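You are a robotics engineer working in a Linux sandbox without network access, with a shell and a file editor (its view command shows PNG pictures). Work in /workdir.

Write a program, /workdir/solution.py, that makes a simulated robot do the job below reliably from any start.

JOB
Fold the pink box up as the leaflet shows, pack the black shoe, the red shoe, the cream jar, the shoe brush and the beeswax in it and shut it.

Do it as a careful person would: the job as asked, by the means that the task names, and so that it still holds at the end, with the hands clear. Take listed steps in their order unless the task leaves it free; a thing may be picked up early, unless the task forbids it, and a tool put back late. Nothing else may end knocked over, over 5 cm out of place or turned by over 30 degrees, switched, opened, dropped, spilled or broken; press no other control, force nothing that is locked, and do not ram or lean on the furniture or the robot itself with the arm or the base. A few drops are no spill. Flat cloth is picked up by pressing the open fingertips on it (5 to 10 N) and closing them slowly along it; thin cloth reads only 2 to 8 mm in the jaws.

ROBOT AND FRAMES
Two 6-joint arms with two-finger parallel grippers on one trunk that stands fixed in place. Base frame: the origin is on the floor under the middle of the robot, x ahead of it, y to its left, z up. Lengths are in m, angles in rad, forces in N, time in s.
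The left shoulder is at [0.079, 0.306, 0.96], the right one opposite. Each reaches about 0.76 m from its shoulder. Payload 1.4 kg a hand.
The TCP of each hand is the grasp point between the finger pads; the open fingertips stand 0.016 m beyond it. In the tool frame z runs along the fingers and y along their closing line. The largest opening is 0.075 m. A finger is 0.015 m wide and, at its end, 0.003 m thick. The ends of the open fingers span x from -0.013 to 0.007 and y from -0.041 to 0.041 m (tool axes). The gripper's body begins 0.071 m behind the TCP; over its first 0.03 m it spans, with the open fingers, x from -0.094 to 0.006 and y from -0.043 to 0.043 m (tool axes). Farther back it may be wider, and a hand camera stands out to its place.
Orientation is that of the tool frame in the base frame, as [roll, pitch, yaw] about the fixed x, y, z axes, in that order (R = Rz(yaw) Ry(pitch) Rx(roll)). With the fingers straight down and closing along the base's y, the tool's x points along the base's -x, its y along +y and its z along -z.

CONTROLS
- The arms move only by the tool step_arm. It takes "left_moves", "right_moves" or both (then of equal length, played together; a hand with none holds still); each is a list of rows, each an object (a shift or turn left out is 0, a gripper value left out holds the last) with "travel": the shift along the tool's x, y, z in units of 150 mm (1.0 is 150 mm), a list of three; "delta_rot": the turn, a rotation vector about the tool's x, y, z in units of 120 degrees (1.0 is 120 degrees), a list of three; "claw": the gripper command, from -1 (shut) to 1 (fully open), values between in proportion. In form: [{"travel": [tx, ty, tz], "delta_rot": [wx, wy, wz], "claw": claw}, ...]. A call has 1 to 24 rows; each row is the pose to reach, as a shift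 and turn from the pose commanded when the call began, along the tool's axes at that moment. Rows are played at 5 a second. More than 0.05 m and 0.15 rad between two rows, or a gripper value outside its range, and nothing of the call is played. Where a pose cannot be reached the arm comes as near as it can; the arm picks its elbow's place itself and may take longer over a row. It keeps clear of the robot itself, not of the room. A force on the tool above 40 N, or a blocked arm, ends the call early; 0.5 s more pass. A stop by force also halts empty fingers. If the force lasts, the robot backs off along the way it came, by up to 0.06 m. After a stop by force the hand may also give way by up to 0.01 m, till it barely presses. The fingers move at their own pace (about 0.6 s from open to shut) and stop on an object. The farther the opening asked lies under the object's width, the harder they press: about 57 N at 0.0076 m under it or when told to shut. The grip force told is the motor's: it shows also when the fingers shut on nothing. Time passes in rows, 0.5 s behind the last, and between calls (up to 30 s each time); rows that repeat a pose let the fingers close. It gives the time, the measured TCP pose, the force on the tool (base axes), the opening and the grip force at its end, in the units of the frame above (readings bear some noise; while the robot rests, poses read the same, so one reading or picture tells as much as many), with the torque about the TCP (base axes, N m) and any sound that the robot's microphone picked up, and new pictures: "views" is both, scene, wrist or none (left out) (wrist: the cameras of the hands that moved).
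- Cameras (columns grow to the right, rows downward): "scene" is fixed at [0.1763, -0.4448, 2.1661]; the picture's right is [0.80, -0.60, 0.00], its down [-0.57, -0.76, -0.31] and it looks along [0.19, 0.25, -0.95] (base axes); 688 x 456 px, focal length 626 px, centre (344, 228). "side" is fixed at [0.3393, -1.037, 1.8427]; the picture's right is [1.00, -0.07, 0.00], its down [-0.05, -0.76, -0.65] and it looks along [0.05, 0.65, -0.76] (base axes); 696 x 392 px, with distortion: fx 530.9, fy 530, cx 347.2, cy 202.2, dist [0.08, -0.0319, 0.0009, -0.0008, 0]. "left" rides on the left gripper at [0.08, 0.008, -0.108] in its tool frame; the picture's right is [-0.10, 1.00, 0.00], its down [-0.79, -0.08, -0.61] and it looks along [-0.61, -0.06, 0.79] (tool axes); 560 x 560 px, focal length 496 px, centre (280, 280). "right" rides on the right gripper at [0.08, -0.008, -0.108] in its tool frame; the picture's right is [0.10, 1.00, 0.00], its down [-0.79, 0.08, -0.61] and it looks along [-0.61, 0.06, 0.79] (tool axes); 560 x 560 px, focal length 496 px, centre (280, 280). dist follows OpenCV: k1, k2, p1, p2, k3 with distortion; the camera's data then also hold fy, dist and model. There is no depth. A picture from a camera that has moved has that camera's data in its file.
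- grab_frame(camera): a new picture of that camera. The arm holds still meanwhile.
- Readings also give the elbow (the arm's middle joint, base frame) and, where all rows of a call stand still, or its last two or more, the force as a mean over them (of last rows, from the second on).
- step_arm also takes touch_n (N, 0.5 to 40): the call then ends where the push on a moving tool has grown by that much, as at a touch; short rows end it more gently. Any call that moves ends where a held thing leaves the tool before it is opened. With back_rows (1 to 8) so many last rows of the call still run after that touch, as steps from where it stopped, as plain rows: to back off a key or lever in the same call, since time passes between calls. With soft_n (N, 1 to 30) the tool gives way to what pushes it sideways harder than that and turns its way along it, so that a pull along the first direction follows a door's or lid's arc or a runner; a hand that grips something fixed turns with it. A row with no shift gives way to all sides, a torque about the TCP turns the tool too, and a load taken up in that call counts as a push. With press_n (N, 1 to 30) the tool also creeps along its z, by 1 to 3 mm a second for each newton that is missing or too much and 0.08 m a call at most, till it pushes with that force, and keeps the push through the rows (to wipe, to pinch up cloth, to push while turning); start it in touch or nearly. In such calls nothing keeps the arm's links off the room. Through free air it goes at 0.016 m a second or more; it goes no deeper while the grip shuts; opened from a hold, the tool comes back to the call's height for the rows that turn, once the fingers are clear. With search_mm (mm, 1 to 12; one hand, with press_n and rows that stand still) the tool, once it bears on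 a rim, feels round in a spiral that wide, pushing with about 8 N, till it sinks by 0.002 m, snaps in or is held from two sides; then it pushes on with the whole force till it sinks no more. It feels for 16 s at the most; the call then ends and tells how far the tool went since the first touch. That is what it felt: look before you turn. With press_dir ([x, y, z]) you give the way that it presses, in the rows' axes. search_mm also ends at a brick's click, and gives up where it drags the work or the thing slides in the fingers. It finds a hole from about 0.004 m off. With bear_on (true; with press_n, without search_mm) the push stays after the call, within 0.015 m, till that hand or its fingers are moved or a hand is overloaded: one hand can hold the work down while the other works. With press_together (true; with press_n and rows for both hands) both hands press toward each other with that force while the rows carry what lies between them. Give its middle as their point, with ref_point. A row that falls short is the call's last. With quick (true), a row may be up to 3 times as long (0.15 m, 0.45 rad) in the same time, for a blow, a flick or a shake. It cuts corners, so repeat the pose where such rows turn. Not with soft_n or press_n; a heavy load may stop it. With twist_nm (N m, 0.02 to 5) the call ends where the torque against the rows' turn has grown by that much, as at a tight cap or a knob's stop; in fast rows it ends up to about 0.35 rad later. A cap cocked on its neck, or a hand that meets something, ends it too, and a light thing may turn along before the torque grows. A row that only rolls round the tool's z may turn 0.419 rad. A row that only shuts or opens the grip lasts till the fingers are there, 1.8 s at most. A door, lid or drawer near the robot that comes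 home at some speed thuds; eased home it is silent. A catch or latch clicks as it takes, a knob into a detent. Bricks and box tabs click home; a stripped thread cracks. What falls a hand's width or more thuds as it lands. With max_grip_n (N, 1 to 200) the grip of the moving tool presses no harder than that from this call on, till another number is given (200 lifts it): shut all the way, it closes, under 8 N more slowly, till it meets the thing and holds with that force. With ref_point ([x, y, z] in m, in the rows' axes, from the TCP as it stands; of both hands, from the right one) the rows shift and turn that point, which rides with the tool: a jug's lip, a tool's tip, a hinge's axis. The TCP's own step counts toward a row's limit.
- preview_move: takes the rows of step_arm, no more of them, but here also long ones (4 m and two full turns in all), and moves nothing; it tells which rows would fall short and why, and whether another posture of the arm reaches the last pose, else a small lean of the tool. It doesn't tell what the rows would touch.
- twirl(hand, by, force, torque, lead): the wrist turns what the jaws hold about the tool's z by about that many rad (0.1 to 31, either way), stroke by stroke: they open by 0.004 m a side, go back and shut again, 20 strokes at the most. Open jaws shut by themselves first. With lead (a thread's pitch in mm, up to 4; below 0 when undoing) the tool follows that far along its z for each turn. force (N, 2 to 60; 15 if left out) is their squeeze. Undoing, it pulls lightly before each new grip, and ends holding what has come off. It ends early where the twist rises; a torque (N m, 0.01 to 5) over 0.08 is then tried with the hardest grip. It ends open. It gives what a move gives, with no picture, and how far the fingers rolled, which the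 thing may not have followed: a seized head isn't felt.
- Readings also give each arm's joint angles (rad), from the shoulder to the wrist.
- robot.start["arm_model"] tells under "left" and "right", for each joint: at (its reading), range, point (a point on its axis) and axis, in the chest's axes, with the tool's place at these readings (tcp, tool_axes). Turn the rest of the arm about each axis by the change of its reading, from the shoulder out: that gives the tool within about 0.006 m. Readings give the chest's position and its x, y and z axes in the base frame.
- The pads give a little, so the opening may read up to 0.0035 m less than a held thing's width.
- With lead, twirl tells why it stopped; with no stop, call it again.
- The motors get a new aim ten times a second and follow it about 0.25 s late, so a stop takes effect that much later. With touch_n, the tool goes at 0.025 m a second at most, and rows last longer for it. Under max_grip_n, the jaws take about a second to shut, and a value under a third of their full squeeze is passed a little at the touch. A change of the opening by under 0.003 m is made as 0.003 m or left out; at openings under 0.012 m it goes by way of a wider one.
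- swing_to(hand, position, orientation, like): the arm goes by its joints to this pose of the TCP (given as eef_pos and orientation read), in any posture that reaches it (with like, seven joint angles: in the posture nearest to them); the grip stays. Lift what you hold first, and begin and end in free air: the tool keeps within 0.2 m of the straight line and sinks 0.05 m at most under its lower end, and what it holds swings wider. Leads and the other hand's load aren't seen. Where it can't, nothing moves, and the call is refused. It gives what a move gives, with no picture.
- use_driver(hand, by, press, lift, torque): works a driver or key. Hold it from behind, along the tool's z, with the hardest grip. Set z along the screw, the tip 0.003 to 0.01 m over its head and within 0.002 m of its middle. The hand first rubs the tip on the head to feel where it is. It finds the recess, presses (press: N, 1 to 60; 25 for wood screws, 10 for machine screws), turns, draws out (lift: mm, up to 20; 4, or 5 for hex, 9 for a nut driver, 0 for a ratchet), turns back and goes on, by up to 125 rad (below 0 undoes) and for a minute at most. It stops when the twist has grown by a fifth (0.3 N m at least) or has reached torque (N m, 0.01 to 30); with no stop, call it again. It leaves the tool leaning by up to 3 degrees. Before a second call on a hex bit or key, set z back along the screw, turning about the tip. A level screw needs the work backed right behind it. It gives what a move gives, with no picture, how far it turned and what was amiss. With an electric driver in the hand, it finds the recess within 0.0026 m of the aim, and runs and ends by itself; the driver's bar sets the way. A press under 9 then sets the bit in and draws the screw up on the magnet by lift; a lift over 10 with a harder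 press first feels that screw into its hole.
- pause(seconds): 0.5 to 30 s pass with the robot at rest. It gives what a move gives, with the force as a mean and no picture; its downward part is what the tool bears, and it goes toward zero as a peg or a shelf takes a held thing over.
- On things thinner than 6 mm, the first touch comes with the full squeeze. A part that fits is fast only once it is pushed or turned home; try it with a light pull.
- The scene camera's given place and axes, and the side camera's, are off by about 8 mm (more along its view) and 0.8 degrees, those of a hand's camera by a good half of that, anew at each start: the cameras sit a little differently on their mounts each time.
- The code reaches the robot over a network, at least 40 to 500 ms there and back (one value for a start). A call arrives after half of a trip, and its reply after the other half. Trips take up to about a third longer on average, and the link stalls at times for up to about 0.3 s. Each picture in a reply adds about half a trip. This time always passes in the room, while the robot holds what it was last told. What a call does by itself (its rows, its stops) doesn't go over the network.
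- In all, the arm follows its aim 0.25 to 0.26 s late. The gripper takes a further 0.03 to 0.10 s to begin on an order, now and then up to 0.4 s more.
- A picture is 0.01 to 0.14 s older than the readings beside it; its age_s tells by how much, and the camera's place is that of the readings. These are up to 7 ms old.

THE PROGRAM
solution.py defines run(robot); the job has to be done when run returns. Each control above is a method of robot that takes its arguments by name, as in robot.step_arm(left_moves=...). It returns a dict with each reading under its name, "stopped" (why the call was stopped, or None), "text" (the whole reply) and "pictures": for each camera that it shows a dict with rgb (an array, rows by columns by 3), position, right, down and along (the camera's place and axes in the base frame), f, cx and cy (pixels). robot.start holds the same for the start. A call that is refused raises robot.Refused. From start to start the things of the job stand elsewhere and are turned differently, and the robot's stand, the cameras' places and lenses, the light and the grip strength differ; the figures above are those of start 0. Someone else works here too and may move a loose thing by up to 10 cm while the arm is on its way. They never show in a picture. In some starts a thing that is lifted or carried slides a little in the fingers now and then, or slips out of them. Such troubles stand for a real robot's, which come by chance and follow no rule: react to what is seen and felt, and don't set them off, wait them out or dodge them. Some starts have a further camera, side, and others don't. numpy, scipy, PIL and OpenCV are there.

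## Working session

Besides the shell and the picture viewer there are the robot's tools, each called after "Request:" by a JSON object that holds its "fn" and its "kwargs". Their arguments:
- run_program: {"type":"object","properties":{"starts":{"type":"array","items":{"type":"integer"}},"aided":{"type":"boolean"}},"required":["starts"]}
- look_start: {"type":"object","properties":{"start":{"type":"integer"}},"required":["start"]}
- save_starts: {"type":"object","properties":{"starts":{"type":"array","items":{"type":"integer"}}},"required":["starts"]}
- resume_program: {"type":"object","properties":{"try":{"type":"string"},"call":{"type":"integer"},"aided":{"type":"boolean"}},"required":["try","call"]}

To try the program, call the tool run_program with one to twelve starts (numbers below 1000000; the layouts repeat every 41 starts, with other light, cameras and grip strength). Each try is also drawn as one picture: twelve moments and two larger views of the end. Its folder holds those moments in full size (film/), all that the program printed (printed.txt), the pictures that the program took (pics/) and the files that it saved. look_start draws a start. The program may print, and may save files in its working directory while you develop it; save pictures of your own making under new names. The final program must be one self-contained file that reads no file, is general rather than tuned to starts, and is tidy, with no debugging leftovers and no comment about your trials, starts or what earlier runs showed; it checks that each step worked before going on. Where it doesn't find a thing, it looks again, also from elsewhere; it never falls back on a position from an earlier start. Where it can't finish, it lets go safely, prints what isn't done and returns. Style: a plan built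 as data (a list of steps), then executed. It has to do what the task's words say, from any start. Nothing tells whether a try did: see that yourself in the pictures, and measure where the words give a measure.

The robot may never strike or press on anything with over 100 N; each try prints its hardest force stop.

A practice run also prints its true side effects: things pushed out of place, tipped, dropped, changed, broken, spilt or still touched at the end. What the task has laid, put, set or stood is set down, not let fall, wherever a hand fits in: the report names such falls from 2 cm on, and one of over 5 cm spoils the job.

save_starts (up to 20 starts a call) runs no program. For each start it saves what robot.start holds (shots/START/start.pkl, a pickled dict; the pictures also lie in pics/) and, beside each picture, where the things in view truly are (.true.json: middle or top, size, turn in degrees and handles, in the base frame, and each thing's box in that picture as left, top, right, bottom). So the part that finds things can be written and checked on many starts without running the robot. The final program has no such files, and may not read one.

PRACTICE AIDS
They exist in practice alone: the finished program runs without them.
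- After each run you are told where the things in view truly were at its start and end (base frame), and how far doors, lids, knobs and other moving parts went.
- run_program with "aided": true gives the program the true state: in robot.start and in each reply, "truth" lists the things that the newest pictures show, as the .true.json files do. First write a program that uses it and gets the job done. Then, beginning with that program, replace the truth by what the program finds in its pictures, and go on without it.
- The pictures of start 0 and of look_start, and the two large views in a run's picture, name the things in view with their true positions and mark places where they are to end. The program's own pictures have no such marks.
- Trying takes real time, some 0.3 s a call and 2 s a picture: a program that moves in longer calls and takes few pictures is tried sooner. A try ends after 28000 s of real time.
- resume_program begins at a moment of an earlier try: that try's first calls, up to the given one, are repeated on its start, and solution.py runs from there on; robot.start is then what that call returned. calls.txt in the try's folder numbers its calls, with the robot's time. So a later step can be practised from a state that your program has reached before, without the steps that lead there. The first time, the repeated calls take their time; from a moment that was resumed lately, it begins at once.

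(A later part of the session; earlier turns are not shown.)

```bash
cd /workdir && python3 sl.py 107 108 109 | cut -c1-200
```

```text
107:125 SR 20 at [ 400.5 -119.7   64.9]  l{s-1, p-10}  r{} | 8 11 12 0 | up 80 | 40.1 0. ; -10.5 0. -2.3 
107:125 SL 20 at [401.6  85.4  60.5]  r{s1, p20}  l{} | 8 12 18 3 | up 84 | 41. -1.3 ; -11. 0.4 -2.4 
107:127 SR 15 at [ 321.2 -136.3  114.1]  l{s-1, p20}  r{} | 8 11 16 20 22 24 | up 92 | 41.6 -1.7 ; -11.2 0.5 -1.8 
107:127 SL 15 at [ 321.6 -136.9  114. ]  r{s1, p20}  l{} |  | up | None it found no way there
107:127 SL 15 at [ 321.9 -136.8  114. ]  r{s1, p20}  l{} | 9 12 16 18 22 25 | up 81 | 40.7 -1.4 ; -10.7 -0.2 -1.9 
107:128 SR 20 at [ 360.  -134.5  103.7]  l{s-1, p20}  r{} | 6 10 15 16 20 21 5 | up 85 | 41.5 -2.1 ; -10.8 0.1 -1.3 
107:128 SL 16 at [ 359.7 -134.3  103.7]  r{s1, p0}  l{} | 8 12 0 | up 0 | 41. -0.8 ; -10.6 0.2 -2.6 an arm cannot follow 
107:128 SL 17 at [ 358.7 -131.9  104. ]  r{s1, p0}  l{} | 7 12 16 21 4 | up 75 | 40.7 -0.7 ; -10.6 0.2 -2.6 
107:129 SR 21 at [ 402.9 -100.3  103.7]  l{s-1, p10}  r{} | 6 10 14 16 21 21 6 | up 88 | 41. -1.1 ; -10.9 -0.4 -2.3 
107:129 SL 16 at [ 403.  -100.1  103.8]  r{s1, p10}  l{} | 9 14 17 22 | up 81 | 40.5 -0.6 ; -10.4 -0. -2.4 
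107:130 SL 18 at [ 354.6 -147.3   95.5]  r{s1, p0}  l{} | 8 13 17 20 5 | up 77 | 40.9 -1.1 ; -10.7 -0.1 -2.1 
107:130 SR 21 at [ 355.1 -147.1   95.6]  l{s-1, p10}  r{} | 6 10 14 16 19 19 23 | up 91 | 41. -0.6 ; -10.9 0. -2. 
107:131 SL 20 at [ 329.3 -150.9  -74.6]  l{s-1, p20}  r{} | 6 11 16 22 | up 87 | 41.4 -1.3 ; -11. 0.3 -1.6 
107:131 SR 16 at [ 329.5 -151.9  -74.6]  r{s1, p20}  l{} | 8 11 16 18 21 23 | up 76 | 40.5 -1.5 ; -10.5 0.1 -2.2 
107:132 SL 19 at [362.2  36.3  57.4]  r{s1, p20}  l{} | 8 12 17 20 26 | up 90 | 41.3 -1.2 ; -11. -0.1 -1.9 
107:132 SR 20 at [362.6  37.3  57.4]  l{s-1, p0}  r{} | 6 11 15 17 21 23 | up 80 | 40.7 -1.2 ; -10.4 -0.1 -2.3 
107:133 SL 20 at [ 307.4 -126.3  -72. ]  l{s-1, p20}  r{} | 7 11 15 17 19 22 | up 90 | 41.2 -1.6 ; -11.4 0.2 -1.9 
107:133 SR 18 at [ 307.4 -127.3  -72. ]  r{s1, p20}  l{} | 9 13 0 | up 0 | 40.8 -1.4 ; -10.8 -0.1 -1.8 the right side slippe
107:133 SR 18 at [ 307.5 -127.2  -72. ]  r{s1, p20}  l{} | 11 0 | up 0 | 40.8 -1.3 ; -10.7 0. -2.2 the right side slippe
107:133 SR 16 at [ 375.  -120.5  120.5]  l{s-1, p20}  r{} | 5 | up | 41.4 -1.2 ; -11.1 0.3 -1.8 a move was stopped (s
107:133 SR 17 at [ 399.4 -146.7  120.3]  l{s-1, p20}  r{} |  | up | None a move was stopped (s
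107:133 SR 19 at [401.8 -95.8 120.4]  l{s-1, p20}  r{} | 8 13 17 20 26 | up 89 | 41.4 -1. ; -11. 0.3 -1.8 
107:135 SL 18 at [ 362.9 -119.6  104.5]  r{s1, p0}  l{} | 8 13 3 | up 78 | 40.8 -1.2 ; -10.7 0.1 -2.3 
107:135 SR 20 at [ 362.5 -118.9  104.5]  l{s-1, p20}  r{} | 6 10 14 16 21 23 | up 88 | 41.6 -0.8 ; -10.9 -0.3 -2.2 
107:136 SL 22 at [379.7 -31.3  82.6]  r{s1, p0}  l{} | 5 10 15 16 0 | up 78 | 40.8 -0.7 ; -10.9 0.3 -2.5 
107:136 SR 22 at [380.1 -30.8  82.6]  l{s-1, p0}  r{} | 6 9 13 15 16 19 3 | up 80 | 40.6 -0.9 ; -10.7 -0. -2.2 
107:144 SR 20 at [352.2 -74.4 111.3]  l{s-1, p20}  r{} | 8 11 17 18 19 4 | up 88 | 41.2 -1.2 ; -11. 0.2 -1.7 
107:144 SL 14 at [352.2 -75.3 111.3]  r{s1, p10}  l{} | 7 11 16 19 21 5 | up 68 | 40.6 -1.2 ; -10.5 0.1 -2.1 
107:160 SR 14 at [ 303.4 -120.   119.6]  l{s-1, p20}  r{} | 6 10 15 16 20 23 | up 91 | 41.2 -0.5 ; -11.3 0.1 -2.2 
107:160 SL 13 at [ 304.  -121.2  119.8]  r{s1, p20}  l{} | 7 10 15 16 19 20 4 | up 69 | 40.8 -1.5 ; -10.6 -0.2 -2. 
107:160 SL 11 at [286.5 -90.1 122.7]  r{s1, p0}  l{} |  | up | 25.3 -0.9 ; -4.5 -0.3 -3.6 an arm cannot follow 
108:127 SR 20 at [ 350.8 -134.6   99.4]  l{s-1, p10}  r{} | 5 9 14 14 14 19 20 26 | up 88 | 41.1 -1.3 ; -10.9 0.2 -1.8 
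108:127 SL 15 at [ 351.1 -135.1   99.3]  r{s1, p10}  l{} | 10 13 19 23 | up 78 | 40.9 -1. ; -10.8 -0. -2.1 
108:128 SR 18 at [ 395.3 -147.1   57.5]  l{s-1, p-20}  r{} | 7 13 16 | up | 40.6 0.2 ; -10.8 -0.5 -2.7 a move was stopped (s
108:128 SR 18 at [ 395.1 -145.9   57.5]  l{s-1, p-20}  r{} | 8 10 17 18 19 22 23 | up 89 | 40.9 -0.7 ; -10.4 -0.3 -2.2 
108:128 SL 17 at [ 335.7 -142.4   94.4]  r{s1, p0}  l{} | 8 12 0 | up 0 | 40.8 -1.3 ; -10.8 0.2 -2.3 an arm cannot follow 
108:128 SL 17 at [ 344.1 -131.3  117.2]  r{s1, p10}  l{} | 7 11 14 16 20 21 5 | up 77 | 40.4 -1.3 ; -10.5 0.1 -2.3 
108:132 SL 16 at [355.2  64.3  57.6]  r{s1, p20}  l{} | 8 12 19 20 26 | up 88 | 41.6 -1.1 ; -11.3 -0.5 -2.1 
108:132 SR 14 at [355.9  65.   57.6]  l{s-1, p0}  r{} | 7 11 15 21 22 | up 77 | 41. -0.6 ; -10.4 -0. -2.4 
108:135 SL 20 at [353.9 -74.1 110.9]  r{s1, p0}  l{} | 7 12 0 | up 0 | 41. -1. ; -10.7 0. -2.3 the left side slipped
108:135 SL 20 at [353.3 -74.2 111.1]  r{s1, p0}  l{} | 8 14 16 21 26 | up 79 | 41. -1.1 ; -11. -0. -2.2 
108:135 SR 20 at [352.9 -74.2 111.1]  l{s-1, p20}  r{} | 7 14 20 24 | up 84 | 41.2 -0.9 ; -10.5 0.1 -1.5 
108:137 SL 17 at [382.9 -98.3 108.9]  r{s1, p10}  l{} | 8 12 16 20 22 25 | up 83 | 40.6 -1. ; -10.5 -0. -2.1 
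108:137 SR 20 at [382.6 -97.5 108.9]  l{s-1, p10}  r{} | 6 12 15 16 20 20 23 | up 91 | 41.2 -1. ; -10.9 -0.4 -2.4 
108:139 SL 17 at [365.3 -85.6 102.9]  r{s1, p0}  l{} | 8 12 0 0 | up 78 | 40.8 -1.1 ; -10.8 0. -2.2 
108:139 SR 21 at [365.1 -85.1 102.9]  l{s-1, p10}  r{} | 8 12 17 18 22 22 26 | up 90 | 41. -1.1 ; -10.7 0.2 -1.7 
108:140 SR 16 at [373.4  -4.9  48.5]  l{s-1, p0}  r{} | 8 11 14 18 5 | up 82 | 40.9 -1.2 ; -10.6 0.3 -2. 
108:140 SL 15 at [373.7  -6.   48.5]  r{s1, p20}  l{} | 8 12 17 21 24 | up 85 | 41.1 -0.7 ; -11.1 -0.5 -2. 
108:142 SR 20 at [ 403.2 -104.    61.6]  l{s-1, p-10}  r{} | 7 10 0 | up 0 | 40.2 -0.3 ; -10.5 -0.2 -2.3 the right side slippe
108:142 SR 20 at [ 403.5 -104.    61.5]  l{s-1, p-10}  r{} | 6 11 0 0 | up 0 | 40.2 -0.5 ; -10.2 -0.3 -2.2 the right side slippe
108:142 SL 17 at [366.1 -57.6 117.3]  r{s1, p0}  l{} | 7 10 15 18 2 | up 78 | 40.7 -0.9 ; -10.5 0. -2.2 
108:142 SR 20 at [366.6 -57.6 117.2]  l{s-1, p20}  r{} | 8 13 22 | up 83 | 41.4 -1.4 ; -11.2 0.2 -1.6 
108:143 SL 19 at [366.8  59.3  58.2]  r{s1, p20}  l{} | 7 11 14 15 20 23 | up 88 | 41.2 -0.7 ; -11.2 -0.3 -1.9 
108:143 SR 15 at [367.4  60.6  58.2]  l{s-1, p0}  r{} | 5 10 14 17 22 | up 79 | 40.5 -1.4 ; -10.2 0.1 -2.1 
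108:146 SR 21 at [ 394.6 -140.5  100.9]  l{s-1, p10}  r{} | 6 8 13 13 16 20 22 | up 92 | 41.1 -0.7 ; -11.1 -0.4 -2.3 
108:146 SL 19 at [387.4 120.   75.1]  r{s1, p10}  l{} | 8 15 19 19 21 30 | up 90 | 41.2 -0.9 ; -11.2 0. -2. 
108:185 SR 21 at [ 360.1 -150.4   89.2]  l{s-1, p0}  r{} | 5 10 14 14 0 | up 0 | 40.9 -0.9 ; -10.7 -0.2 -2. the right side slippe
108:185 SR 21 at [ 360.6 -150.5   89.2]  l{s-1, p0}  r{} | 6 10 15 16 16 16 2 | up 83 | 41. -1. ; -10.8 -0.1 -1.9 
108:185 SL 15 at [ 360.8 -150.8   89.2]  r{s1, p0}  l{} | 9 14 18 25 | up 75 | 40.9 -1.3 ; -10.7 0.1 -1.9 
108:201 SL 14 at [ 304.  -119.4  120.6]  r{s1, p20}  l{} | 9 11 16 17 19 21 22 | up 76 | 40.9 -1.7 ; -10.7 -0.2 -1.9 
108:201 SR 12 at [ 307.6 -124.2  121.8]  l{s-1, p20}  r{} | 7 13 16 18 21 25 | up 94 | 41. -0.9 ; -10.9 -0.1 -1.6 
109:205 SL 20 at [ 409.5 -122.3  -66.3]  l{s-1, p20}  r{} | 7 10 22 24 | up 91 | 41.1 -0.8 ; -11.1 0.2 -2. 
109:205 SR 14 at [ 410.8 -122.9  -66.4]  r{s1, p0}  l{} | 9 12 17 4 | up 73 | 40.8 -1.2 ; -10.6 0. -2.2 
109:216 SL 20 at [415.  116.5  64.1]  r{s1, p20}  l{} | 8 11 16 18 18 20 26 | up 91 | 41.2 -1.3 ; -10.9 0.2 -2.1 
109:216 SR 13 at [417.5 114.9  64.1]  l{s-1, p0}  r{} | 0 | up | 41.1 -0.6 ; -10.8 0.1 -2.4 an arm cannot follow 
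109:216 SR 13 at [418.6 113.8  64.1]  l{s-1, p0}  r{} |  | up | 40.9 -0.6 ; -10.5 0.1 -2.4 an arm cannot follow 
109:216 SR 18 at [419.6 -88.7 119.6]  l{s-1, p20}  r{} | 6 12 16 18 19 23 | up 92 | 41.1 -1. ; -10.6 -0.2 -1.8 
109:217 SL 18 at [361.  -74.4 111.3]  r{s1, p0}  l{} | 7 11 15 18 3 | up 74 | 40.5 -1. ; -10.8 0.2 -2.4 
109:217 SR 20 at [360.7 -74.3 111.2]  l{s-1, p20}  r{} | 8 12 15 18 21 24 | up 86 | 41. -0.9 ; -10.7 -0. -1.9 
109:221 SL 15 at [340.5 -63.6 -57.1]  l{s-1, p20}  r{} | 7 12 19 21 24 | up 93 | 41.2 -1.1 ; -10.6 -0.1 -1.8 
109:221 SR 13 at [341.4 -64.2 -57.1]  r{s1, p0}  l{} | 7 13 19 22 26 | up 85 | 40.4 -0.8 ; -10.4 -0.2 -2.3 
109:225 SR 20 at [351.9 -99.4 103. ]  l{s-1, p20}  r{} | 8 11 18 22 24 | up 87 | 41.2 -0.9 ; -11. 0.3 -1.8 
109:225 SL 16 at [352.2 -99.2 102.9]  r{s1, p10}  l{} | 8 12 14 17 25 | up 70 | 40.4 -1.2 ; -10.7 0.1 -2.3 
109:226 SR 21 at [ 360.3 -149.9   88.6]  l{s-1, p0}  r{} | 6 10 16 18 18 3 | up 87 | 41.2 -0.8 ; -10.7 -0.1 -1.9 
109:226 SL 15 at [ 360.9 -150.    88.6]  r{s1, p0}  l{} | 9 13 0 | up 0 | 40.9 -1.2 ; -10.8 0. -2.1 an arm cannot follow 
109:226 SL 15 at [ 361.  -149.5   88.6]  r{s1, p0}  l{} | 8 12 0 | up 0 | 40.9 -1.2 ; -10.8 -0. -1.9 an arm cannot follow 
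109:226 SL 15 at [355.7 -76.4 110.3]  r{s1, p0}  l{} | 7 11 0 | up 0 | 40.9 -1.2 ; -10.7 0.1 -2.1 the left side slipped
109:226 SL 15 at [356.2 -76.1 110.3]  r{s1, p0}  l{} | 8 12 0 | up 0 | 40.8 -1.2 ; -10.5 -0. -2. the left side slipped
109:226 SL 15 at [ 322.  -161.9   97.6]  r{s1, p0}  l{} | 7 12 0 0 | up 5 | 40.9 -1.3 ; -10.6 0.1 -2.3 an arm cannot follow 
109:226 SL 15 at [ 321.8 -159.1   97.8]  r{s1, p0}  l{} | 16 20 24 30 | up 83 | 40.7 -1.1 ; -10.8 -0. -2.3 
109:228 SL 22 at [ 374.4 -145.9  -91.7]  l{s-1, p0}  r{} | 6 10 16 17 20 20 4 | up 90 | 40.9 -0.8 ; -10.4 -0.2 -1.9 
109:228 SR 16 at [ 375.4 -145.7  -91.6]  r{s1, p0}  l{} | 9 12 16 4 4 | up 74 | 41.1 -1. ; -10.6 0.1 -2.1 
109:229 SL 21 at [ 325.  -131.4 -101.2]  l{s-1, p0}  r{} | 5 10 14 14 14 0 | up 0 | 40. -0.8 ; -10.6 -0.2 -2. the left side slipped
109:229 SR 20 at [ 325.1 -134.4 -101.1]  r{s1, p10}  l{} | 10 14 0 | up 0 | 40.7 -2.9 ; -10.6 0.3 -0.6 an arm cannot follow 
109:229 SR 13 at [ 355.6 -122.1  123.4]  l{s-1, p20}  r{} | 6 12 15 20 23 | up 92 | 40.8 -1.4 ; -11.1 0.3 -1.5 
109:229 SL 11 at [ 360.5 -130.7  123.6]  r{s1, p10}  l{} | 11 15 15 15 15 15 2 | up | 40.3 -4.5 ; -10.3 -0. -0.9 an arm cannot follow 
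109:229 SL 15 at [ 351.1 -134.9   97.8]  r{s1, p10}  l{} | 13 17 20 25 | up | 39.7 -3.7 ; -10.2 0.2 -0.8 an arm cannot follow 
109:229 SL 12 at [346.4 -92.1  98.2]  r{s1, p20}  l{} | 75 | up 80 | 21.8 2.5 ; -7. 0.2 -4.2 
109:230 SR 20 at [ 384.7 -129.6  103.9]  l{s-1, p10}  r{} | 7 11 20 24 | up 91 | 41.3 -0.7 ; -11.1 0.3 -1.9 
109:230 SL 14 at [ 386.2 -129.   104. ]  r{s1, p0}  l{} | 6 11 15 19 20 20 5 | up 61 | 40.8 -0.8 ; -10.5 0.1 -2.4 
109:230 SL 15 at [377.3 -92.7 104.6]  r{s1, p0}  l{} | 77 | up 83 | 12.3 2.1 ; -5.7 -0.3 -4.5 
109:231 SL 20 at [387.3  56.9  57.6]  r{s1, p20}  l{} | 7 11 17 17 19 3 | up 86 | 41.2 -1.1 ; -11. 0.1 -1.8 
109:231 SR 14 at [388.5  57.5  57.5]  l{s-1, p0}  r{} | 6 10 16 16 19 3 | up 81 | 40.8 -1.3 ; -10.3 -0.2 -2.4 
109:233 SL 20 at [383.9  61.1  59.2]  r{s1, p20}  l{} | 7 11 17 21 22 | up 89 | 41.2 -0.7 ; -11. 0.2 -2. 
109:233 SR 15 at [384.6  61.8  59.2]  l{s-1, p0}  r{} | 6 13 16 21 | up 76 | 40.9 -0.3 ; -10.6 0.2 -2.4 
109:242 SL 17 at [335.7 145.5  67.3]  r{s1, p20}  l{} | 5 | up | 41.7 -1.3 ; -11.3 -0.3 -1.7 a move was stopped (s
109:242 SL 18 at [335.7 143.7  67.3]  r{s1, p20}  l{} | 7 11 15 18 20 | up | 41.8 -1.1 ; -11. -0.6 -1.4 a move was stopped (s
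109:242 SL 18 at [336.3 144.2  67.4]  r{s1, p20}  l{} | 13 19 26 33 | up 87 | 41.5 -1.1 ; -11. -0.3 -1.7 
109:242 SR 18 at [302.3 118.6  61.2]  l{s-1, p0}  r{} | 6 12 16 3 3 | up 74 | 40.9 -0.8 ; -10.9 -0.1 -2.7 
```

```bash
cd /workdir && time python3 t_hope.py 2>&1 | tail -70; cat dryrun.py | head -80
```

```text
0 shoe brush [ 709. -358.   14.] raw 8 room 17
3 black shoe [668. 235. -74.] raw 10 room 22
3 beeswax [ 681. -281.  173.] raw 10 room 22
9 black shoe [217. 212. 101.] raw 4 room 15
18 cream jar [ 199. -373.   26.] raw 7 room 14
19 shoe brush [ 393. -477.  -14.] raw 9 room 20
21 red shoe [195. 190. 101.] raw -inf room -1
25 black shoe [ 669.  199. -101.] raw 5 room 22
37 red shoe [190. 173.  96.] raw -inf room -1
38 shoe brush [ 690. -385.  -62.] raw 10 room 22
39 red shoe [389. 316.  -3.] raw 9 room 16
# python3 dryrun.py N [N...]: the whole plan against an ideal robot, with the surroundings seen in saved start N
import json, pickle, sys, time, os, traceback
src = ''.join(open('/workdir/src/' + f).read() for f in sorted(os.listdir('/workdir/src')) if f.endswith('.py')) + open('/workdir/dev.py').read()
open('/tmp/dry_src.py', 'w').write(src); exec(compile(src, '/tmp/dry_src.py', 'exec'))
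verbose = os.environ.get('V')
class R:
    class Refused(Exception): pass
_rp = Arm.read_pose
Arm.read_pose = lambda s: forward(s.hand, s.plan(s.goal)[0]) if hasattr(s, 'trim') else _rp(s)
Arm.gap = lambda s: max(s.goal.gap, 2) if hasattr(s, 'trim') else 75
Arm.push = lambda s: s.goal.force
Arm.resume0 = Arm.resume
def _res(s):
    if not hasattr(s, 'trim'): s.resume0()
Arm.resume = _res
def fake(s, name, **a):
    DEV.calls += 1; s.clicks += 2 * (a.get('max_grip_n') == 15)
    for k in ('left_moves', 'right_moves'):
        last = np.eye(4)
        for m in a.get(k, []):
            p = nudge(np.r_[np.array(m['travel'])*150, np.array(m['delta_rot'])*120]); d = inverse(last) @ p; last = p
            if not (np.linalg.norm(d[:3,3]) < 50 and np.linalg.norm(turn_of(d)) < 8.59): LOG.append('ROW TOO LONG %s %s %s' % (d[:3,3], turn_of(d), [f.name for f in traceback.extract_stack()[-6:-1]]))
    return dict(stopped=None, text='')
Cell.call = fake
LOG = []
def print(*a):
    if not str(a[0]).startswith((' ', 'CHECK')): LOG.append(' '.join(map(str, a)))
def truth_world(cell, n):
    T = {t['name']: t for t in json.load(open(f'/workdir/shots/{n}/pics/000_scene.true.json'))['things']}
    cell.near_edge, cell.left_edge, leaf, _ = pickle.load(open('/workdir/v/layouts.pkl', 'rb'))[int(n) if int(n) != 37 else 1]
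    b = T['pink box inside']; cell.world.state[:3] = b['top'][0] * 1000, b['top'][1] * 1000, b['yaw']
    lasts = [(cell.near_edge + x, cell.left_edge + y) for x in (135, 280) for y in (-902, -990, -1075)]
    cell.fixtures = np.concatenate([apply(box_at(*leaf), LEAFLET)] + [apply(box_at(*l, 0), grid(range(-40, 41, 10), range(-24, 25, 8), (2, 28, 55))) for l in (lasts[:3] + lasts[4:])])
    for k in THINGS:
        t = T[k]; cell.things[k] = box_at(*(np.array(t['centre'][:2]) * 1000), t['yaw'] + (0 if t['size'][0] >= t['size'][1] else 90))
    cell.look = lambda c: None
def survey(cell, surroundings=False):
    if not len(cell.fixtures):
        truth_world(cell, R.n)
        LOG.append('near %.0f left %.0f box %s %s' % (cell.near_edge, cell.left_edge, cell.world.state[:3], {n[:3]: np.round(place_of(p)).astype(int).tolist() for n, p in cell.things.items()}))
    park(cell); take_stock(cell)
def calibrate(cell, hand):
    for p in calibration_views(cell, hand, 14)[:7]: travel(cell.arms[hand], p)
    cell.arms[hand].calibrated = True
check_box = show = checkpoint = see_lid = lambda *a: None
Sweep.feel_lid0 = Sweep.feel_lid
Sweep.feel_lid = lambda s, lean=45: (s.feel_lid0()[0] - 0.19 * length(s.arm.push()), s.feel_lid0()[1])
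_shut = shut_lid
def _s(cell, *a):
    _shut(cell, *a); cell.world.set_angle('lid', 90, 1); cell.world.set_angle('back wall', 90, 1)
PLAN[-1][2][0].act = _s
find_box = lambda *a: None
World.card_share = lambda *a: 1
look_for = lambda cell, view, name, expected: expected
def expect(c, t):
    if not c and any(k in t for k in ('no place', 'no way', 'cannot')): raise Stuck(t)
_withdraw = withdraw
def withdraw(cell):
    e = sys.exc_info()[2]
    if e: LOG.append('      at ' + ' '.join('%s:%d' % (f.name, f.lineno) for f in traceback.extract_tb(e)[2:]))
    for a in cell.arms.values(): a.load = None
    _withdraw(cell)
for n in sys.argv[1:] if __name__ == '__main__' else ():
    R.n = n; R.start = pickle.load(open(f'/workdir/shots/{n}/start.pkl', 'rb')); LOG.clear(); DEV.calls = DEV.stage = 0
    t = time.time()
    try: run(R())
    except Exception: LOG.append(traceback.format_exc())
    open(f'/workdir/v/dry_{n}.txt', 'w').write('\n'.join(LOG) + '\n')
    if verbose: _print('\n'.join(LOG))
    sc = [int(l.split('score ')[1].split()[0]) for l in LOG if l.startswith('== DO')]
    _print(n, LOG[-1][:60].strip(), '| calls', DEV.calls, 'cpu %.0f' % (time.time()-t), 'legs', sum('== leg' in l for l in LOG), 'aside', sum('== aside' in l for l in LOG), 'setbacks', sum('Setback' in l for l in LOG), 'long', sum('TOO LONG' in l for l in LOG), 'scores', *sc, flush=True)
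real	0m3.647s
user	0m3.350s
sys	0m0.404s
```

```bash
cd /workdir && grep -nE "^==|Setback|survey" runs/109_start228/log.txt | cut -c1-200 | sed -n '1,200p' | grep -n -A60 "STAGE 8" | cut -c1-220; grep -nE "^==|Setback|drag|drawn" runs/109_start230/log.txt | cut -c1-200 | head -30
```

```text
62:285:== STAGE 8 pack the things
63-287:== aside black shoe -3 left [ 657.  176. -143.] [ 346. -181.  120.]
64-288:== aside red shoe -0 left [476. 314.   4.] [521. 319.   0.]
65-289:== aside shoe brush 14 right [ 366. -486.    2.] [ 321. -406.   90.]
66-290:== DO cream jar score 22 at [443.7  43.7  22.9] Grasp r{}(0, 0, 0) c0 Grasp r{}(0, 0, 0) c4
67-299:  survey [442.9  43.6  22.8] SL94 SR93 FL86 FR86 BL94 BR91 FW90 WT80 IW100 BW27 LID4 WL87 WR92 FLAP72 | 445 45 z741 yaw23 t0 FLAP67 missing ['red shoe'] bla[-1 -5] red[-1  0] sho[ 1 -2] bee[ 1 -1]
68-301:== aside black shoe -3 left [ 657.  176. -143.] [ 346. -181.  120.]
69-302:== aside red shoe -1 left [476. 314.   4.] [521. 319.   0.]
70-303:== aside shoe brush 14 right [ 366. -486.    0.] [ 321. -406.   90.]
71-304:== DO beeswax score 15 at [442.9  43.6  22.8] Grasp r{}(0, -30, 0) c3 Grasp r{}(0, -30, 0) c6
72-312:  survey [442.9  43.7  22.8] SL94 SR93 FL86 FR86 BL94 BR91 FW90 WT80 IW100 BW27 LID3 WL87 WR92 FLAP72 | 445 45 z741 yaw23 t0 FLAP67 missing ['red shoe'] bla[-1 -5] red[-1  0] sho[ 1 -2] cre[-2 -1]
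73-314:== aside black shoe -3 left [ 657.  176. -143.] [ 346. -181.  120.]
74-315:== aside red shoe -1 left [476. 314.   4.] [521. 319.   0.]
75-316:== aside shoe brush 14 right [ 366. -486.    0.] [ 321. -406.   90.]
76-317:== DO black shoe score 12 at [442.9  43.7  22.8] Grasp l{}(0, -30, 0) c11 Grasp l{}(0, -30, 0) c6
77-322:Setback: the black shoe is not between the jaws
78-324:  survey [442.8  43.7  22.8] SL94 SR93 FL86 FR86 BL94 BR92 FW90 WT80 IW100 BW27 LID3 WL87 WR92 FLAP72 | 445 45 z741 yaw23 t0 FLAP67 missing ['red shoe'] bla[-1 -3] red[-1  0] sho[ 1 -3] cre[-2 -1]
79-326:== aside black shoe 1 left [ 678.  163. -126.] [346. 294. 120.]
80-327:== aside red shoe -1 left [476. 314.   4.] [521. 319.   0.]
81-328:== aside shoe brush 14 right [ 366. -487.    0.] [ 321. -406.   90.]
82-329:== DO black shoe score 12 at [442.8  43.7  22.8] Grasp l{}(0, 15, 0) c10 Grasp l{}(0, 15, 0) c5
83-334:Setback: the black shoe is not between the jaws
84-336:  survey [442.9  43.8  22.8] SL94 SR93 FL86 FR86 BL94 BR92 FW90 WT80 IW100 BW28 LID3 WL87 WR92 FLAP72 | 445 45 z741 yaw23 t0 FLAP67 missing ['red shoe'] bla[-1 -3] red[-1  0] sho[ 1 -2] cre[-2  0]
85-338:== aside black shoe 1 left [ 705.  153. -102.] [346. 294. 120.]
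86-339:== aside red shoe -1 left [476. 314.   4.] [521. 319.   0.]
87-340:== aside shoe brush 14 right [ 366. -486.    0.] [ 321. -406.   90.]
88-341:== station [450.  30. 120.] 2.01
89-342:== leg [442.9  43.8  22.8] [448.6  32.8 100.6] 17 of 21 right
90-347:  survey [450.1  33.2 100. ] SL94 SR93 FL86 FR86 BL94 BR92 FW90 WT80 IW100 BW28 LID2 WL87 WR91 FLAP73 | 452 37 z741 yaw100 t0  missing [] bla[-1 -3] red[-1 -2] sho[ 1 -3] cre[-3 -3] bee[ 1 -2]
91-348:== leg [450.1  33.2 100. ] [450.  30. 120.] 5 of 5 left
92-354:  survey [450.6  33.5 119.4] SL94 SR93 FL86 FR86 BL94 BR92 FW90 WT80 IW100 BW28 LID2 WL87 WR92 FLAP73 | 452 31 z741 yaw119 t0  missing [] bla[-1 -3] red[-1 -1] sho[ 1 -2] cre[-2  3] bee[0 5]
93-355:== DO red shoe score 22 at [450.6  33.5 119.4] Grasp l{}(0, 0, 0) c0 Grasp l{}(0, 0, 0) c4
94-365:  survey [450.6  32.9 119.4] SL93 SR93 FL86 FR86 BL94 BR91 FW90 WT80 IW100 BW28 LID2 WL87 WR92 FLAP73 | 452 31 z741 yaw119 t0  missing [] bla[-1 -3] sho[ 1 -2] cre[-2  2] bee[0 4] red[ 1 -1]
95-367:== DO shoe brush score 15 at [450.6  32.9 119.4] Grasp r{}(0, -30, -17) c6 Grasp r{}(0, -30, -17) c9
96-371:Setback: the shoe brush is not between the jaws
97-374:  survey [450.3  33.  119.4] SL93 SR93 FL86 FR86 BL94 BR91 FW90 WT80 IW100 BW27 LID3 WL87 WR92 FLAP72 | 452 31 z741 yaw119 t0  missing [] bla[-1 -3] sho[ 1 -2] cre[-3  2] bee[0 5] red[ 0 -1]
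98-376:== aside shoe brush 14 right [ 459. -489.    4.] [ 321. -406.   90.]
99-377:== DO black shoe score 12 at [450.3  33.  119.4] Drag l{}
100-388:  survey [449.9  33.2 119.3] SL93 SR93 FL86 FR86 BL94 BR91 FW90 WT80 IW100 BW27 LID3 WL87 WR92 FLAP72 | 452 31 z741 yaw119 t0  missing [] bla[-1 -3] sho[ 1 -2] cre[-3  3] bee[-1  5] red[0 0]
101-390:== aside shoe brush 14 right [ 459. -489.    4.] [ 321. -406.   90.]
102-391:== DO black shoe score 12 at [449.9  33.2 119.3] Drag l{}
103-402:  survey [449.7  33.2 119.3] SL93 SR93 FL86 FR86 BL94 BR91 FW90 WT80 IW100 BW27 LID3 WL87 WR92 FLAP72 | 452 31 z741 yaw119 t0  missing [] bla[-1 -2] sho[ 1 -2] cre[-3  3] bee[-1  5] red[0 0]
104-404:== aside black shoe 4 left [ 709.  153. -103.] [521. 319.   0.]
105-405:== aside shoe brush 14 right [ 459. -489.    4.] [ 321. -406.   90.]
106-406:== DO black shoe score 12 at [449.7  33.2 119.3] Grasp l{}(0, -45, 0) c22 Grasp l{}(0, -45, 0) c8
107-415:Setback: the black shoe did not come down to its place
108-418:  survey [449.7  33.1 119.4] SL93 SR93 FL86 FR86 BL94 BR91 FW90 WT80 IW100 BW27 LID4 WL86 WR92 FLAP72 | 452 31 z741 yaw119 t0  missing [] sho[ 1 -2] bla[-2 -3] cre[-3  3] bee[-1  5] red[ 0 -1]
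109-420:== aside black shoe 4 left [ 712.  155. -116.] [521. 319.   0.]
110-421:== aside shoe brush 14 right [ 459. -489.    4.] [ 321. -406.   90.]
111-422:== station [420.  60. 120.] 0.81
112-423:== leg [449.7  33.1 119.4] [420.  60. 120.] 4 of 4 left
113-429:  survey [422.7  61.2 119.4] SL93 SR93 FL86 FR86 BL94 BR91 FW90 WT80 IW100 BW27 LID3 WL86 WR92 FLAP72 | 423 62 z741 yaw120 t0  missing [] sho[ 1 -2] bla[-2 -3] cre[-2  0] bee[1 2] red[ 3 -3]
114-430:== aside black shoe 4 left [ 712.  155. -116.] [521. 319.   0.]
115-431:== aside shoe brush 14 right [ 459. -489.    4.] [ 321. -406.   90.]
116-432:== DO black shoe score 12 at [422.7  61.2 119.4] Grasp l{}(0, -45, 0) c20 Grasp l{}(0, -45, 0) c8
117-436:Setback: the black shoe is not between the jaws
118-439:  survey [422.6  61.  119.3] SL93 SR93 FL86 FR86 BL94 BR91 FW90 WT80 IW100 BW27 LID3 WL86 WR92 FLAP72 | 423 62 z741 yaw120 t0  missing [] sho[ 1 -2] bla[-4 -3] cre[-2 -1] bee[1 1] red[ 3 -3]
119-441:== aside shoe brush 14 right [ 459. -489.    4.] [ 321. -406.   90.]
120-442:== DO shoe brush score 12 at [422.6  61.  119.3] Grasp r{}(0, 0, 17) c7 Grasp r{}(0, 0, 17) c6
121-452:  survey [422.6  61.4 119.4] SL93 SR93 FL86 FR86 BL94 BR91 FW90 WT80 IW100 BW28 LID3 WL87 WR92 FLAP72 | 423 62 z741 yaw120 t0  missing [] bla[-4 -2] sho[ 0 -2] cre[-2  0] bee[1 2] red[ 3 -2]
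122-454:== DO shoe brush score 15 at [422.6  61.4 119.4] Grasp r{}(0, 0, 0) c0 Grasp r{}(0, 0, 0) c4
1:== STAGE 0 calibrate the arms
30:== STAGE 1 bring the things within reach
31:  62 ('drag', 27) miss [0.6 0.2 3.6] P [ 0.2 -0.3 -0.8] g0.0/41 
32:  63 ('drag', 23) miss [0.1 0.6 1.9] P [ 0.1 -0.2 -0.5] g0.0/41 
33:  64 ('drag', 19) miss [0.2 0.4 2.6] P [ 0.2 -0.3 -0.6] g0.0/41 
34:  65 ('drag', 15) miss [ 2.5 -0.4  6.6] P [ 0.2 -0.4 -1.2] g0.0/42 
35:  66 ('drag', 11) miss [ 4.4 -0.2 10.1] P [ 0.7 -0.6 -1.9] g0.0/42 
36:  67 ('drag', 7) miss [ 8.1 -0.2 13.8] P [ 0.5 -0.6 -2.2] g0.0/41 
38:Setback: a move was stopped (stopped in row 13 (left hand): the force on the tool passed its limit at 40 N (the readings are from after the stop); the commanded pose is now the measured one)
41:== STAGE 2 fold up the sides
43:== station [ 380. -135.  105.] 2.57
44:== leg [ 493.6 -134.1   19.4] [ 380. -135.  105.] 19 of 19 [(array([-105.,   88.]), 30), (array([-100., -140.]), 15)]
45:== aside shoe brush 14 right [ 514. -345.   17.] [ 311. -527.   90.]
55:== leg [ 493.6 -134.2   19.4] [ 380. -135.  105.] 19 of 19 [(array([-105.,   88.]), 30), (array([-100., -140.]), 15)]
60:== leg [ 392.9 -117.7   99.5] [ 380. -135.  105.] 3 of 3 [(array([105., -91.]), 15), (array([-142.,   88.]), 0)]
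65:== DO right side score 20 at [ 384.7 -129.6  103.9] SideStroke l{sense-1, along0, pitch10} Hold r{}
81:== DO left side score 14 at [ 386.2 -129.   104. ] SideStroke r{sense1, along0, pitch0} Hold l{}
101:== DO left side score 14 at [ 385.9 -128.6  104. ] Clamp r{sense1, along0, pitch0}
108:Setback: the left side is not between the jaws
113:== DO left side score 15 at [377.3 -92.7 104.6] SideStroke r{sense1, along0, pitch0} Hold l{}
127:== DO left side score 13 at [378.5 -93.6 104.5] Clamp r{sense1, along0, pitch0}
141:== station [ 420. -150.  105.] 0.43
142:== leg [379.5 -94.9 104.9] [ 420. -150.  105.] 5 of 5 right
148:== DO right side score 14 at [ 417.9 -147.2  105. ] Clamp r{sense-1, along0, pitch0}
160:== STAGE 3 fold the four ears in
162:== DO right front ear score 21 at [ 418.3 -148.1  104.4] Grip l{pitch105, sense1, ahead0} Hold r{}
174:== DO right back ear score 19 at [ 417.8 -146.7  104.4] Grip l{pitch-105, sense-1, ahead25} Hold r{}
186:== station [ 420. -150.   60.] 1.70
187:== leg [ 417.8 -147.9  104.3] [ 420. -150.   60.] 10 of 10 right
194:== DO left front ear score 18 at [ 416.8 -150.2   60.2] Grip r{pitch-75, sense-1, ahead0} Hold l{}
```

```bash
cd /workdir && cat src/d_things.py; sed -n 1,130p src/d_see.py; sed -n 360,376p runs/109_start228/log.txt | cut -c1-200
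```

```text
# ---------------------------------------------------------------- seeing the table and what stands on it

def _prism(outline, *heights):
    return [(x, y, z) for x, y in outline for z in heights]


def _oblong(half_length, half_width):
    return [(half_length, half_width), (-half_length, half_width), (-half_length, -half_width), (half_length, -half_width)]


def _circle(radius):
    return [(radius * cos(angle), radius * sin(angle)) for angle in range(0, 360, 15)]


def _symmetric(half):
    return half + [(x, -y) for x, y in half]


# A colour is ranges of redness, yellowness and brightness, against the table's.
SHOE = (_prism([(-54, 6), (-44, 13), (20, 19), (42, 12), (56, -3), (44, -18), (24, -22), (-44, -12), (-54, -6)], 3, 12)
        + _prism(_symmetric([(-57, 3), (-45, 13), (5, 14), (32, 4)]), 27))
INSOLE = (((0.01, 0.14), (-0.09, 0.06), (0.55, 9)),
          [_prism(_symmetric([(-54, 7), (-44, 14), (-14, 15)]), 27), _prism(_symmetric([(-8, 15), (3, 12), (14, 7)]), 27)])
LABEL = (((-0.06, 0.09), (-0.1, 0.1), (0.5, 9)), [_prism(_circle(17), 30)])

# Each thing's telling colour, the part that has it, the patches on top that have another, and its symmetry in degrees.
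LOOKS = {"black shoe": (((-1, 0.1), (-1, 1), (-1, 0.56)), SHOE, INSOLE, 360),
         "red shoe": (((0.26, 1), (-0.2, 0.15), (0.1, 9)), SHOE, INSOLE, 360),
         "cream jar": (((-0.1, 0.25), (0.065, 1), (0.15, 9)), _prism(_circle(22), 22, 30), LABEL, 1),
         "shoe brush": (((0.04, 0.2), (0.08, 0.28), (0.4, 9)), _prism(_oblong(42, 13), 12, 25), (None, []), 180),
         "beeswax": (((0, 0.22), (0.27, 1), (0.15, 9)), _prism(_oblong(25, 15), 0, 22), (None, []), 180)}
SURE = {"black shoe": 0.42, "red shoe": 0.4, "cream jar": 0.36, "shoe brush": 0.6, "beeswax": 0.6}     # matches good enough
LIKELY = {name: 0.7 * match for name, match in SURE.items()}                                        # where a thing is expected

# The leaflet leans back; three of its drawings tell its place (up its face, and to the left).
LEAFLET_FACE = ry(-58)
LEAFLET_DRAWINGS = np.array([[(44, 200), (81, 149), (67, 109), (20, 159)], [(43, 80), (86, 21), (69, -26), (13, 33)],
                             [(78, -106), (78, -145), (12, -145), (12, -106)]])
LEAFLET = np.r_[apply(LEAFLET_FACE, grid(np.linspace(0, 297, 16), np.linspace(-212, 212, 22), [0])),
                grid(range(20, 161, 20), (-212, 212), [0])]


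def from_above(view, world, image, xs, ys, height=0.0):
    """An image resampled on a level plane over the table, its rows along x."""
    points = np.stack(np.meshgrid(xs, ys, [TABLE + height], indexing="ij"), -1)[:, :, 0]
    pixels = view.pixels(apply(inverse(world.camera(view)), points)).astype(np.float32)
    return cv2.remap(image, pixels[..., 0], pixels[..., 1], cv2.INTER_LINEAR)


def match_thing(view, world, name, centre, reach, yaws, grain, floor):
    """The best match (0 to 1) of a thing's look round a place, and the thing's pose there."""
    colour, body, (patch_colour, patches), _ = LOOKS[name]
    half, height = int((THINGS[name][0] / 2 + 28) / grain), floor + THINGS[name][2] - 3
    steps = np.arange(-half - reach // grain, half + reach // grain + 1) * grain
    in_view, coloured, pale = (from_above(view, world, image, centre[0] + steps, centre[1] + steps, height)
                               for image in (view.unhidden, view.votes(colour), view.votes(patch_colour or colour)))
    eye = world.camera(view)[:3, 3] - (*centre, TABLE)

    def drawn(points, yaw):
        rays = apply(shift(z=floor) @ rz(yaw), points) - eye
        spots = (eye + rays * (height - eye[2]) / rays[:, 2:])[:, 1::-1] / grain + half
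        hull = cv2.convexHull(np.round(16 * spots).astype(np.int32))
        return cv2.fillConvexPoly(np.zeros((2 * half + 1,) * 2, np.uint8), hull, 1, shift=4)

    def share(votes, part):
        """The share of a part that has the votes, of as much of it as is in view; under half of it is too little."""
        part = (part / part.sum()).astype(np.float32)
        seen = 1 if in_view.all() else np.maximum(cv2.matchTemplate(in_view, part, cv2.TM_CCORR), 0.5)
        return cv2.matchTemplate(votes, part, cv2.TM_CCORR) / seen / 2 + 0.5

    best = (0.0, None)
    for yaw in yaws if (coloured > 0).sum() * grain ** 2 > 100 else ():
        inside, patch = drawn(body, yaw), sum(drawn(patch, yaw) for patch in patches)
        around = (cv2.distanceTransform(1 - inside, cv2.DIST_L2, 3) < 9 / grain) > inside
        scores = share(coloured, inside > patch) * share(-coloured, around) ** 2 * (share(pale, patch) if patches else 1)
        row, column = np.unravel_index(scores.argmax(), scores.shape)
        if scores[row, column] > best[0]:
            best = scores[row, column], shift(centre[0] + steps[half + row], centre[1] + steps[half + column], TABLE + floor) @ rz(yaw)
    return best


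def see_thing(view, world, name, centres, reach, floor=0.0):
    """The best match of a thing within reach of some places, and its pose."""
    rough = [match_thing(view, world, name, centre, reach, range(0, LOOKS[name][3], 15), 2.0, floor) for centre in centres]
    score, pose = max(rough, key=lambda match: match[0])
    if pose is None:
        return score, pose
    x, y, yaw = place_of(pose)
    return match_thing(view, world, name, (x, y), 10, yaw + np.arange(-12, 13, 2), 1.0, floor)


def see_table(view, world):
    """The x of the table's near edge and the y of its left one."""
    xs, ys = np.arange(130, 620, 2.0), np.arange(-500, 560, 2.0)
    redness, yellowness, brightness = np.moveaxis(from_above(view, world, view.tints, xs, ys), 2, 0)
    plain = np.where((abs(redness) < 0.08) & (yellowness < 0.06) & (brightness > 0.05), np.log(brightness + 0.01) + 3 * yellowness, np.nan)
    rises = np.nan_to_num((plain[5:] - plain[:-5])[:, ys < 280]).clip(-0.15, 0.15).sum(1) * (xs[2:-3] < world.box()[0, 3])
    near = xs[2:-3][(rises > 0.5 * rises.max()) & (rises == maximum_filter1d(rises, 9))].max() + 1
    falls = np.nan_to_num((plain[:, :-5] - plain[:, 5:])[xs > near + 10]).clip(-0.15, 0.15).sum(0)
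    return near, ys[2:-3][np.argmax(abs(falls) * (ys[2:-3] > 240))] + 1


def see_leaflet(view, world):
    """The leaflet's pose and how well it matches."""
    middles = LEAFLET_DRAWINGS.mean(1, keepdims=True)
    rims = np.concatenate([LEAFLET_DRAWINGS, (LEAFLET_DRAWINGS + np.roll(LEAFLET_DRAWINGS, 1, 1)) / 2], 1) - middles
    probes = np.concatenate([(middles + rims * scale).reshape(-1, 2) for scale in (0.3, 0.75, 1.25, 1.5)])
    probes, signs = apply(LEAFLET_FACE, np.c_[probes, np.zeros(len(probes))]), np.repeat([1, -1], len(probes) / 2)
    pink, best = np.clip((view.tints[..., 0] - 0.07) / 0.08, 0, 1), np.array([690.0, 0, 0])
    for reach, step in (((200, 320, 36), (8, 10, 4)), ((12, 14, 4), (2, 2, 0.5))):
        places = best + grid(*[np.arange(-most, most + 0.1, each) for most, each in zip(reach, step)])
        scores = sample(pink, view.pixels(apply(inverse(world.camera(view)) @ box_at(*places.T), probes))) @ signs
        best = places[scores.argmax()]
    return box_at(*best), 2 * scores.max() / len(signs)


def see_bystanders(view, world, known):
    """Points on all that is brightly coloured and not near the known points."""
    xs, ys = np.arange(150, 860, 8.0), np.arange(-760, 560, 8.0)
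    redness, yellowness, brightness = np.moveaxis(from_above(view, world, view.tints, xs, ys, 28), 2, 0)
    coloured = ((redness > 0.29) | (yellowness > 0.2) | (redness < -0.15)) & (brightness > 0.3)
    spots = grid(xs, ys)[cv2.morphologyEx(coloured.astype(np.uint8), cv2.MORPH_OPEN, np.ones((3, 3))).ravel() > 0]
    spots = spots[cKDTree(known[:, :2]).query(spots)[0] > 16]
    return np.array([(x, y, TABLE + z) for x, y in spots for z in (2, 28, 55)]).reshape(-1, 3)


# ---------------------------------------------------------------- seeing

# One finger's outline as its hand camera sees it (tool axes, y counted from the pad).
FINGER = np.array([(-34.28, 0, -24), (-6.22, 0, 15.04), (6.55, 0, 15.04), (6.55, 2.73, 15.04),
                   (6.55, 7.46, -11.94), (6.55, 15.39, -31)])
FINGER_SAMPLES = ((0.05, 0.93, 14), (0.2, 0.8, 4), (0.35, 0.65, 3), (0.12, 0.85, 8), (0.12, 0.9, 10))


class View:
    """One picture, with what the robot read when it was taken."""

    def __init__(self, camera, picture, arm=None):
        self.camera, self.focal = camera, picture["f"]
        self.centre = np.array([picture["cx"], picture["cy"]], float)
        axes = Rotation.from_matrix(np.c_[picture["right"], picture["down"], picture["along"]]).as_matrix()
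        self.mount = pose_of(axes, np.array(picture["position"]) * 1000)
        if arm:
            self.mount = inverse(arm.read_pose()) @ self.mount
            self.joints, self.gap = arm.bent_joints(), arm.gap()
        self.rgb = cv2.GaussianBlur(picture["rgb"].astype(np.float32), (0, 0), 0.8)
        red, green, blue = np.moveaxis(self.rgb, 2, 0)
        self.bright = self.rgb.max(2)
        self.redness, self.blueness = (red - green) / (red + green + 10), (blue - green) / (blue + green + 10)
        lit = np.percentile(self.bright[:len(red) * 2 // 3], 70)
        self.clear = cv2.erode((self.bright > 0.45 * lit).astype(np.uint8), np.ones((5, 5))) > 0
        card = self.clear & (self.redness > 0.1) & (self.redness < 0.24) & (self.blueness > -0.05)
        self.card_redness = np.median(self.redness[card]) if card.sum() > 300 else 0.16
        self.pink = np.clip((self.redness - self.card_redness) / 0.16 + 1, -0.2, 1.2)
        self.clear &= (self.redness < self.card_redness + 0.14) & ((self.pink < 0.4) | (self.blueness > -0.08))

    def pixels(self, points):
        """Where points, given in the camera's frame, fall in the picture."""
        return points[..., :2] / np.maximum(points[..., 2:], 5) * self.focal + self.centre

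    def hull(self, points):
        return cv2.convexHull(np.round(np.clip(self.pixels(points), -9000, 9000)).astype(np.int32))

    def card_votes(self):
        return cv2.GaussianBlur(np.where(self.clear, np.clip(2 * self.pink - 1, -1, 1), 0).astype(np.float32), (0, 0), 1.5)

    def tints(self):
        """Each pixel's redness, yellowness and brightness against the table's."""
        plain = self.clear & (abs(self.redness) < 0.06) & (abs(self.blueness + 0.03) < 0.06)
        plain &= self.bright >= np.percentile(self.bright[plain], 40) if plain.any() else True
        rgb = self.rgb / (np.median(self.rgb[plain], 0) if plain.sum() > 500 else np.median(self.bright))
        red, green, blue = np.moveaxis(rgb, 2, 0)
        return np.dstack([(red - green) / (red + green + 0.05), (green - blue) / (green + blue + 0.05), rgb.max(2)])

    def unhidden(self):
        """For each pixel, 0 where the camera's own hand hides the table, and else 1."""
        hidden = np.zeros(self.bright.shape, np.uint8)
        if self.camera in HANDS:
            finger = np.r_[FINGER, [(-94, 0, -40), (-94, 24, -40), (6.6, 24, -40), (6.6, 24, -70)]] + (0, self.gap / 2, 0)
            for part in (finger, finger * (1, -1, 1), grid((-120, 8), (-70, 70), (-56, -70))):
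                cv2.fillConvexPoly(hidden, self.hull(apply(inverse(self.mount), part)), 1)
        return 1 - ((cv2.dilate(hidden, np.ones((61, 61))) > 0) & (self.tints[..., 2] < 0.55)).astype(np.float32)

    @functools.lru_cache(8)
    def votes(self, colour):
        """For each pixel that shows the table, 1 where it has a colour and -1 where it has not."""
        low, high = np.array(colour, np.float32).T
        return np.clip(np.minimum(self.tints - low, high - self.tints) / np.float32([0.02, 0.03, 0.1]), -1, 1).min(2) * self.unhidden


def sample(image, pixels, outside=0.0, order=1):
    return map_coordinates(image, [pixels[..., 1], pixels[..., 0]], order=order, cval=outside, output=np.float32)


def find_edges(image, usable, pixels, normals, reach, least):
    """Along each normal, the offset of the image's steepest fall, and whether there is one."""
    offsets = np.arange(-reach - 2, reach + 2.1, 0.5)
    spots = pixels[:, None] + normals[:, None] * offsets[:, None]
    values, good = sample(image, spots), sample(usable.astype(np.uint8), spots, order=0)
    fall = (values[:, :-6] - values[:, 6:]) * good[:, :-6] * good[:, 6:] * good[:, 3:-3]
    offsets = offsets[3:-3]
    best = np.clip((fall * (1 - 0.3 * abs(offsets) / reach)).argmax(1), 1, len(offsets) - 2)
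    before, peak, after = (fall[np.arange(len(best)), best + i] for i in (-1, 0, 1))
    found = (peak > least) & (before > 0) & (after > 0) & (peak >= 0.95 * np.maximum(before, after))
    return offsets[best] + np.clip(0.25 * (before - after) / np.minimum(before - 2 * peak + after, -1e-6), -0.5, 0.5), found


class World:
    """A Kalman filter over the box's place and creases, the arms' joint offsets and the cameras' mounts."""

    BOX = np.arange(3)
    ANGLE = {name: 3 + i for i, name in enumerate(HINGES)}
    OFFSETS = {"left": np.arange(17, 23), "right": np.arange(23, 29)}
    MOUNT = {"left": np.arange(29, 35), "right": np.arange(35, 41), "scene": np.arange(41, 47)}
    STAND = {"left": np.arange(47, 52), "right": np.arange(52, 57)}
    JITTER = np.arange(57, 63)
    JITTER_SPREAD = [0.7, 0.7, 0.7, 0.12, 0.12, 0.12]

    def __init__(self):
        joints, mount = [1.0, 1.0, 1.0, 3.0, 3.0, 3.0], [4.5, 4.5, 5.0, 0.35, 0.35, 0.35]
        spread = ([50, 50, 20] + [0.05] * len(HINGES) + joints * 2 + mount * 2 + [8, 8, 14, 0.8, 0.8, 0.8]
                  + [8, 5, 4, 0.5, 0.7] * 2 + self.JITTER_SPREAD)
        self.state, self.covariance = np.zeros(len(spread)), np.diag(np.square(spread))
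        self.state[0] = 400.0

    def offsets(self, hand):
        return np.radians(self.state[self.OFFSETS[hand]])

    def stand(self, hand, state=None):
        """The small pose by which an arm as a whole stands off its nominal place."""
        return FOOT[hand] @ nudge(np.r_[(self.state if state is None else state)[self.STAND[hand]], 0]) @ inverse(FOOT[hand])

    def box(self, state=None):
        return box_at(*(self.state if state is None else state)[self.BOX])

    def angle(self, name):
        return self.state[self.ANGLE[name]]

    def angles(self, state=None):
        return {name: (self.state if state is None else state)[i] for name, i in self.ANGLE.items()}

    def panels(self, state=None):
        return unfold(self.box(state), self.angles(state))

    def camera(self, view, state=None):
        state = self.state if state is None else state
        pose = view.mount @ nudge(state[self.MOUNT[view.camera]]) @ nudge(state[self.JITTER])
        if view.camera in HANDS:
            joints = view.joints + np.radians(state[self.OFFSETS[view.camera]])
            pose = self.stand(view.camera, state) @ forward(view.camera, joints) @ pose
        return pose

    def doubt_box(self, shift_by, turn_by):
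  look red shoe 0.11 [  -2.    -5.  -179.5] 57
  681 down miss [ 0.8 -1.7  3. ] P [-0.2  0.3 -0.9] g38.7/16 SR90 FR90 BR89 FW89 WT78 IW101 BW31 WR87
  look red shoe 0.56 [   2.    -1.  -181.4] 68
    see 688 scene 0.70
    see 688 scene 0.70
  survey [450.6  32.9 119.4] SL93 SR93 FL86 FR86 BL94 BR91 FW90 WT80 IW100 BW28 LID2 WL87 WR92 FLAP73 | 452 31 z741 yaw119 t0  missing [] bla[-1 -3] sho[ 1 -2] cre[-2  2] bee[0 4] red[ 1 -1]
CHECKPOINT 0688 call 688 t1142 cpu78
== DO shoe brush score 15 at [450.6  32.9 119.4] Grasp r{}(0, -30, -17) c6 Grasp r{}(0, -30, -17) c9
  look shoe brush 0.87 [0. 0. 2.] 66
  695 astride miss [-0.6 -0.1 -0.8] P [-0.6  0.2  0.9] g56.5/0 BL89 WL87 FLAP67
  696 gripped miss [-0.7  0.5 -1.7] P [-1.4  0.3  2.1] g0.0/0 BL89 WL87 FLAP67
Setback: the shoe brush is not between the jaws
    see 706 scene 0.74
    see 706 scene 0.72
  survey [450.3  33.  119.4] SL93 SR93 FL86 FR86 BL94 BR91 FW90 WT80 IW100 BW27 LID3 WL87 WR92 FLAP72 | 452 31 z741 yaw119 t0  missing [] bla[-1 -3] sho[ 1 -2] cre[-3  2] bee[0 5] red[ 0 -1]
CHECKPOINT 0706 call 706 t1166 cpu80
== aside shoe brush 14 right [ 459. -489.    4.] [ 321. -406.   90.]
```

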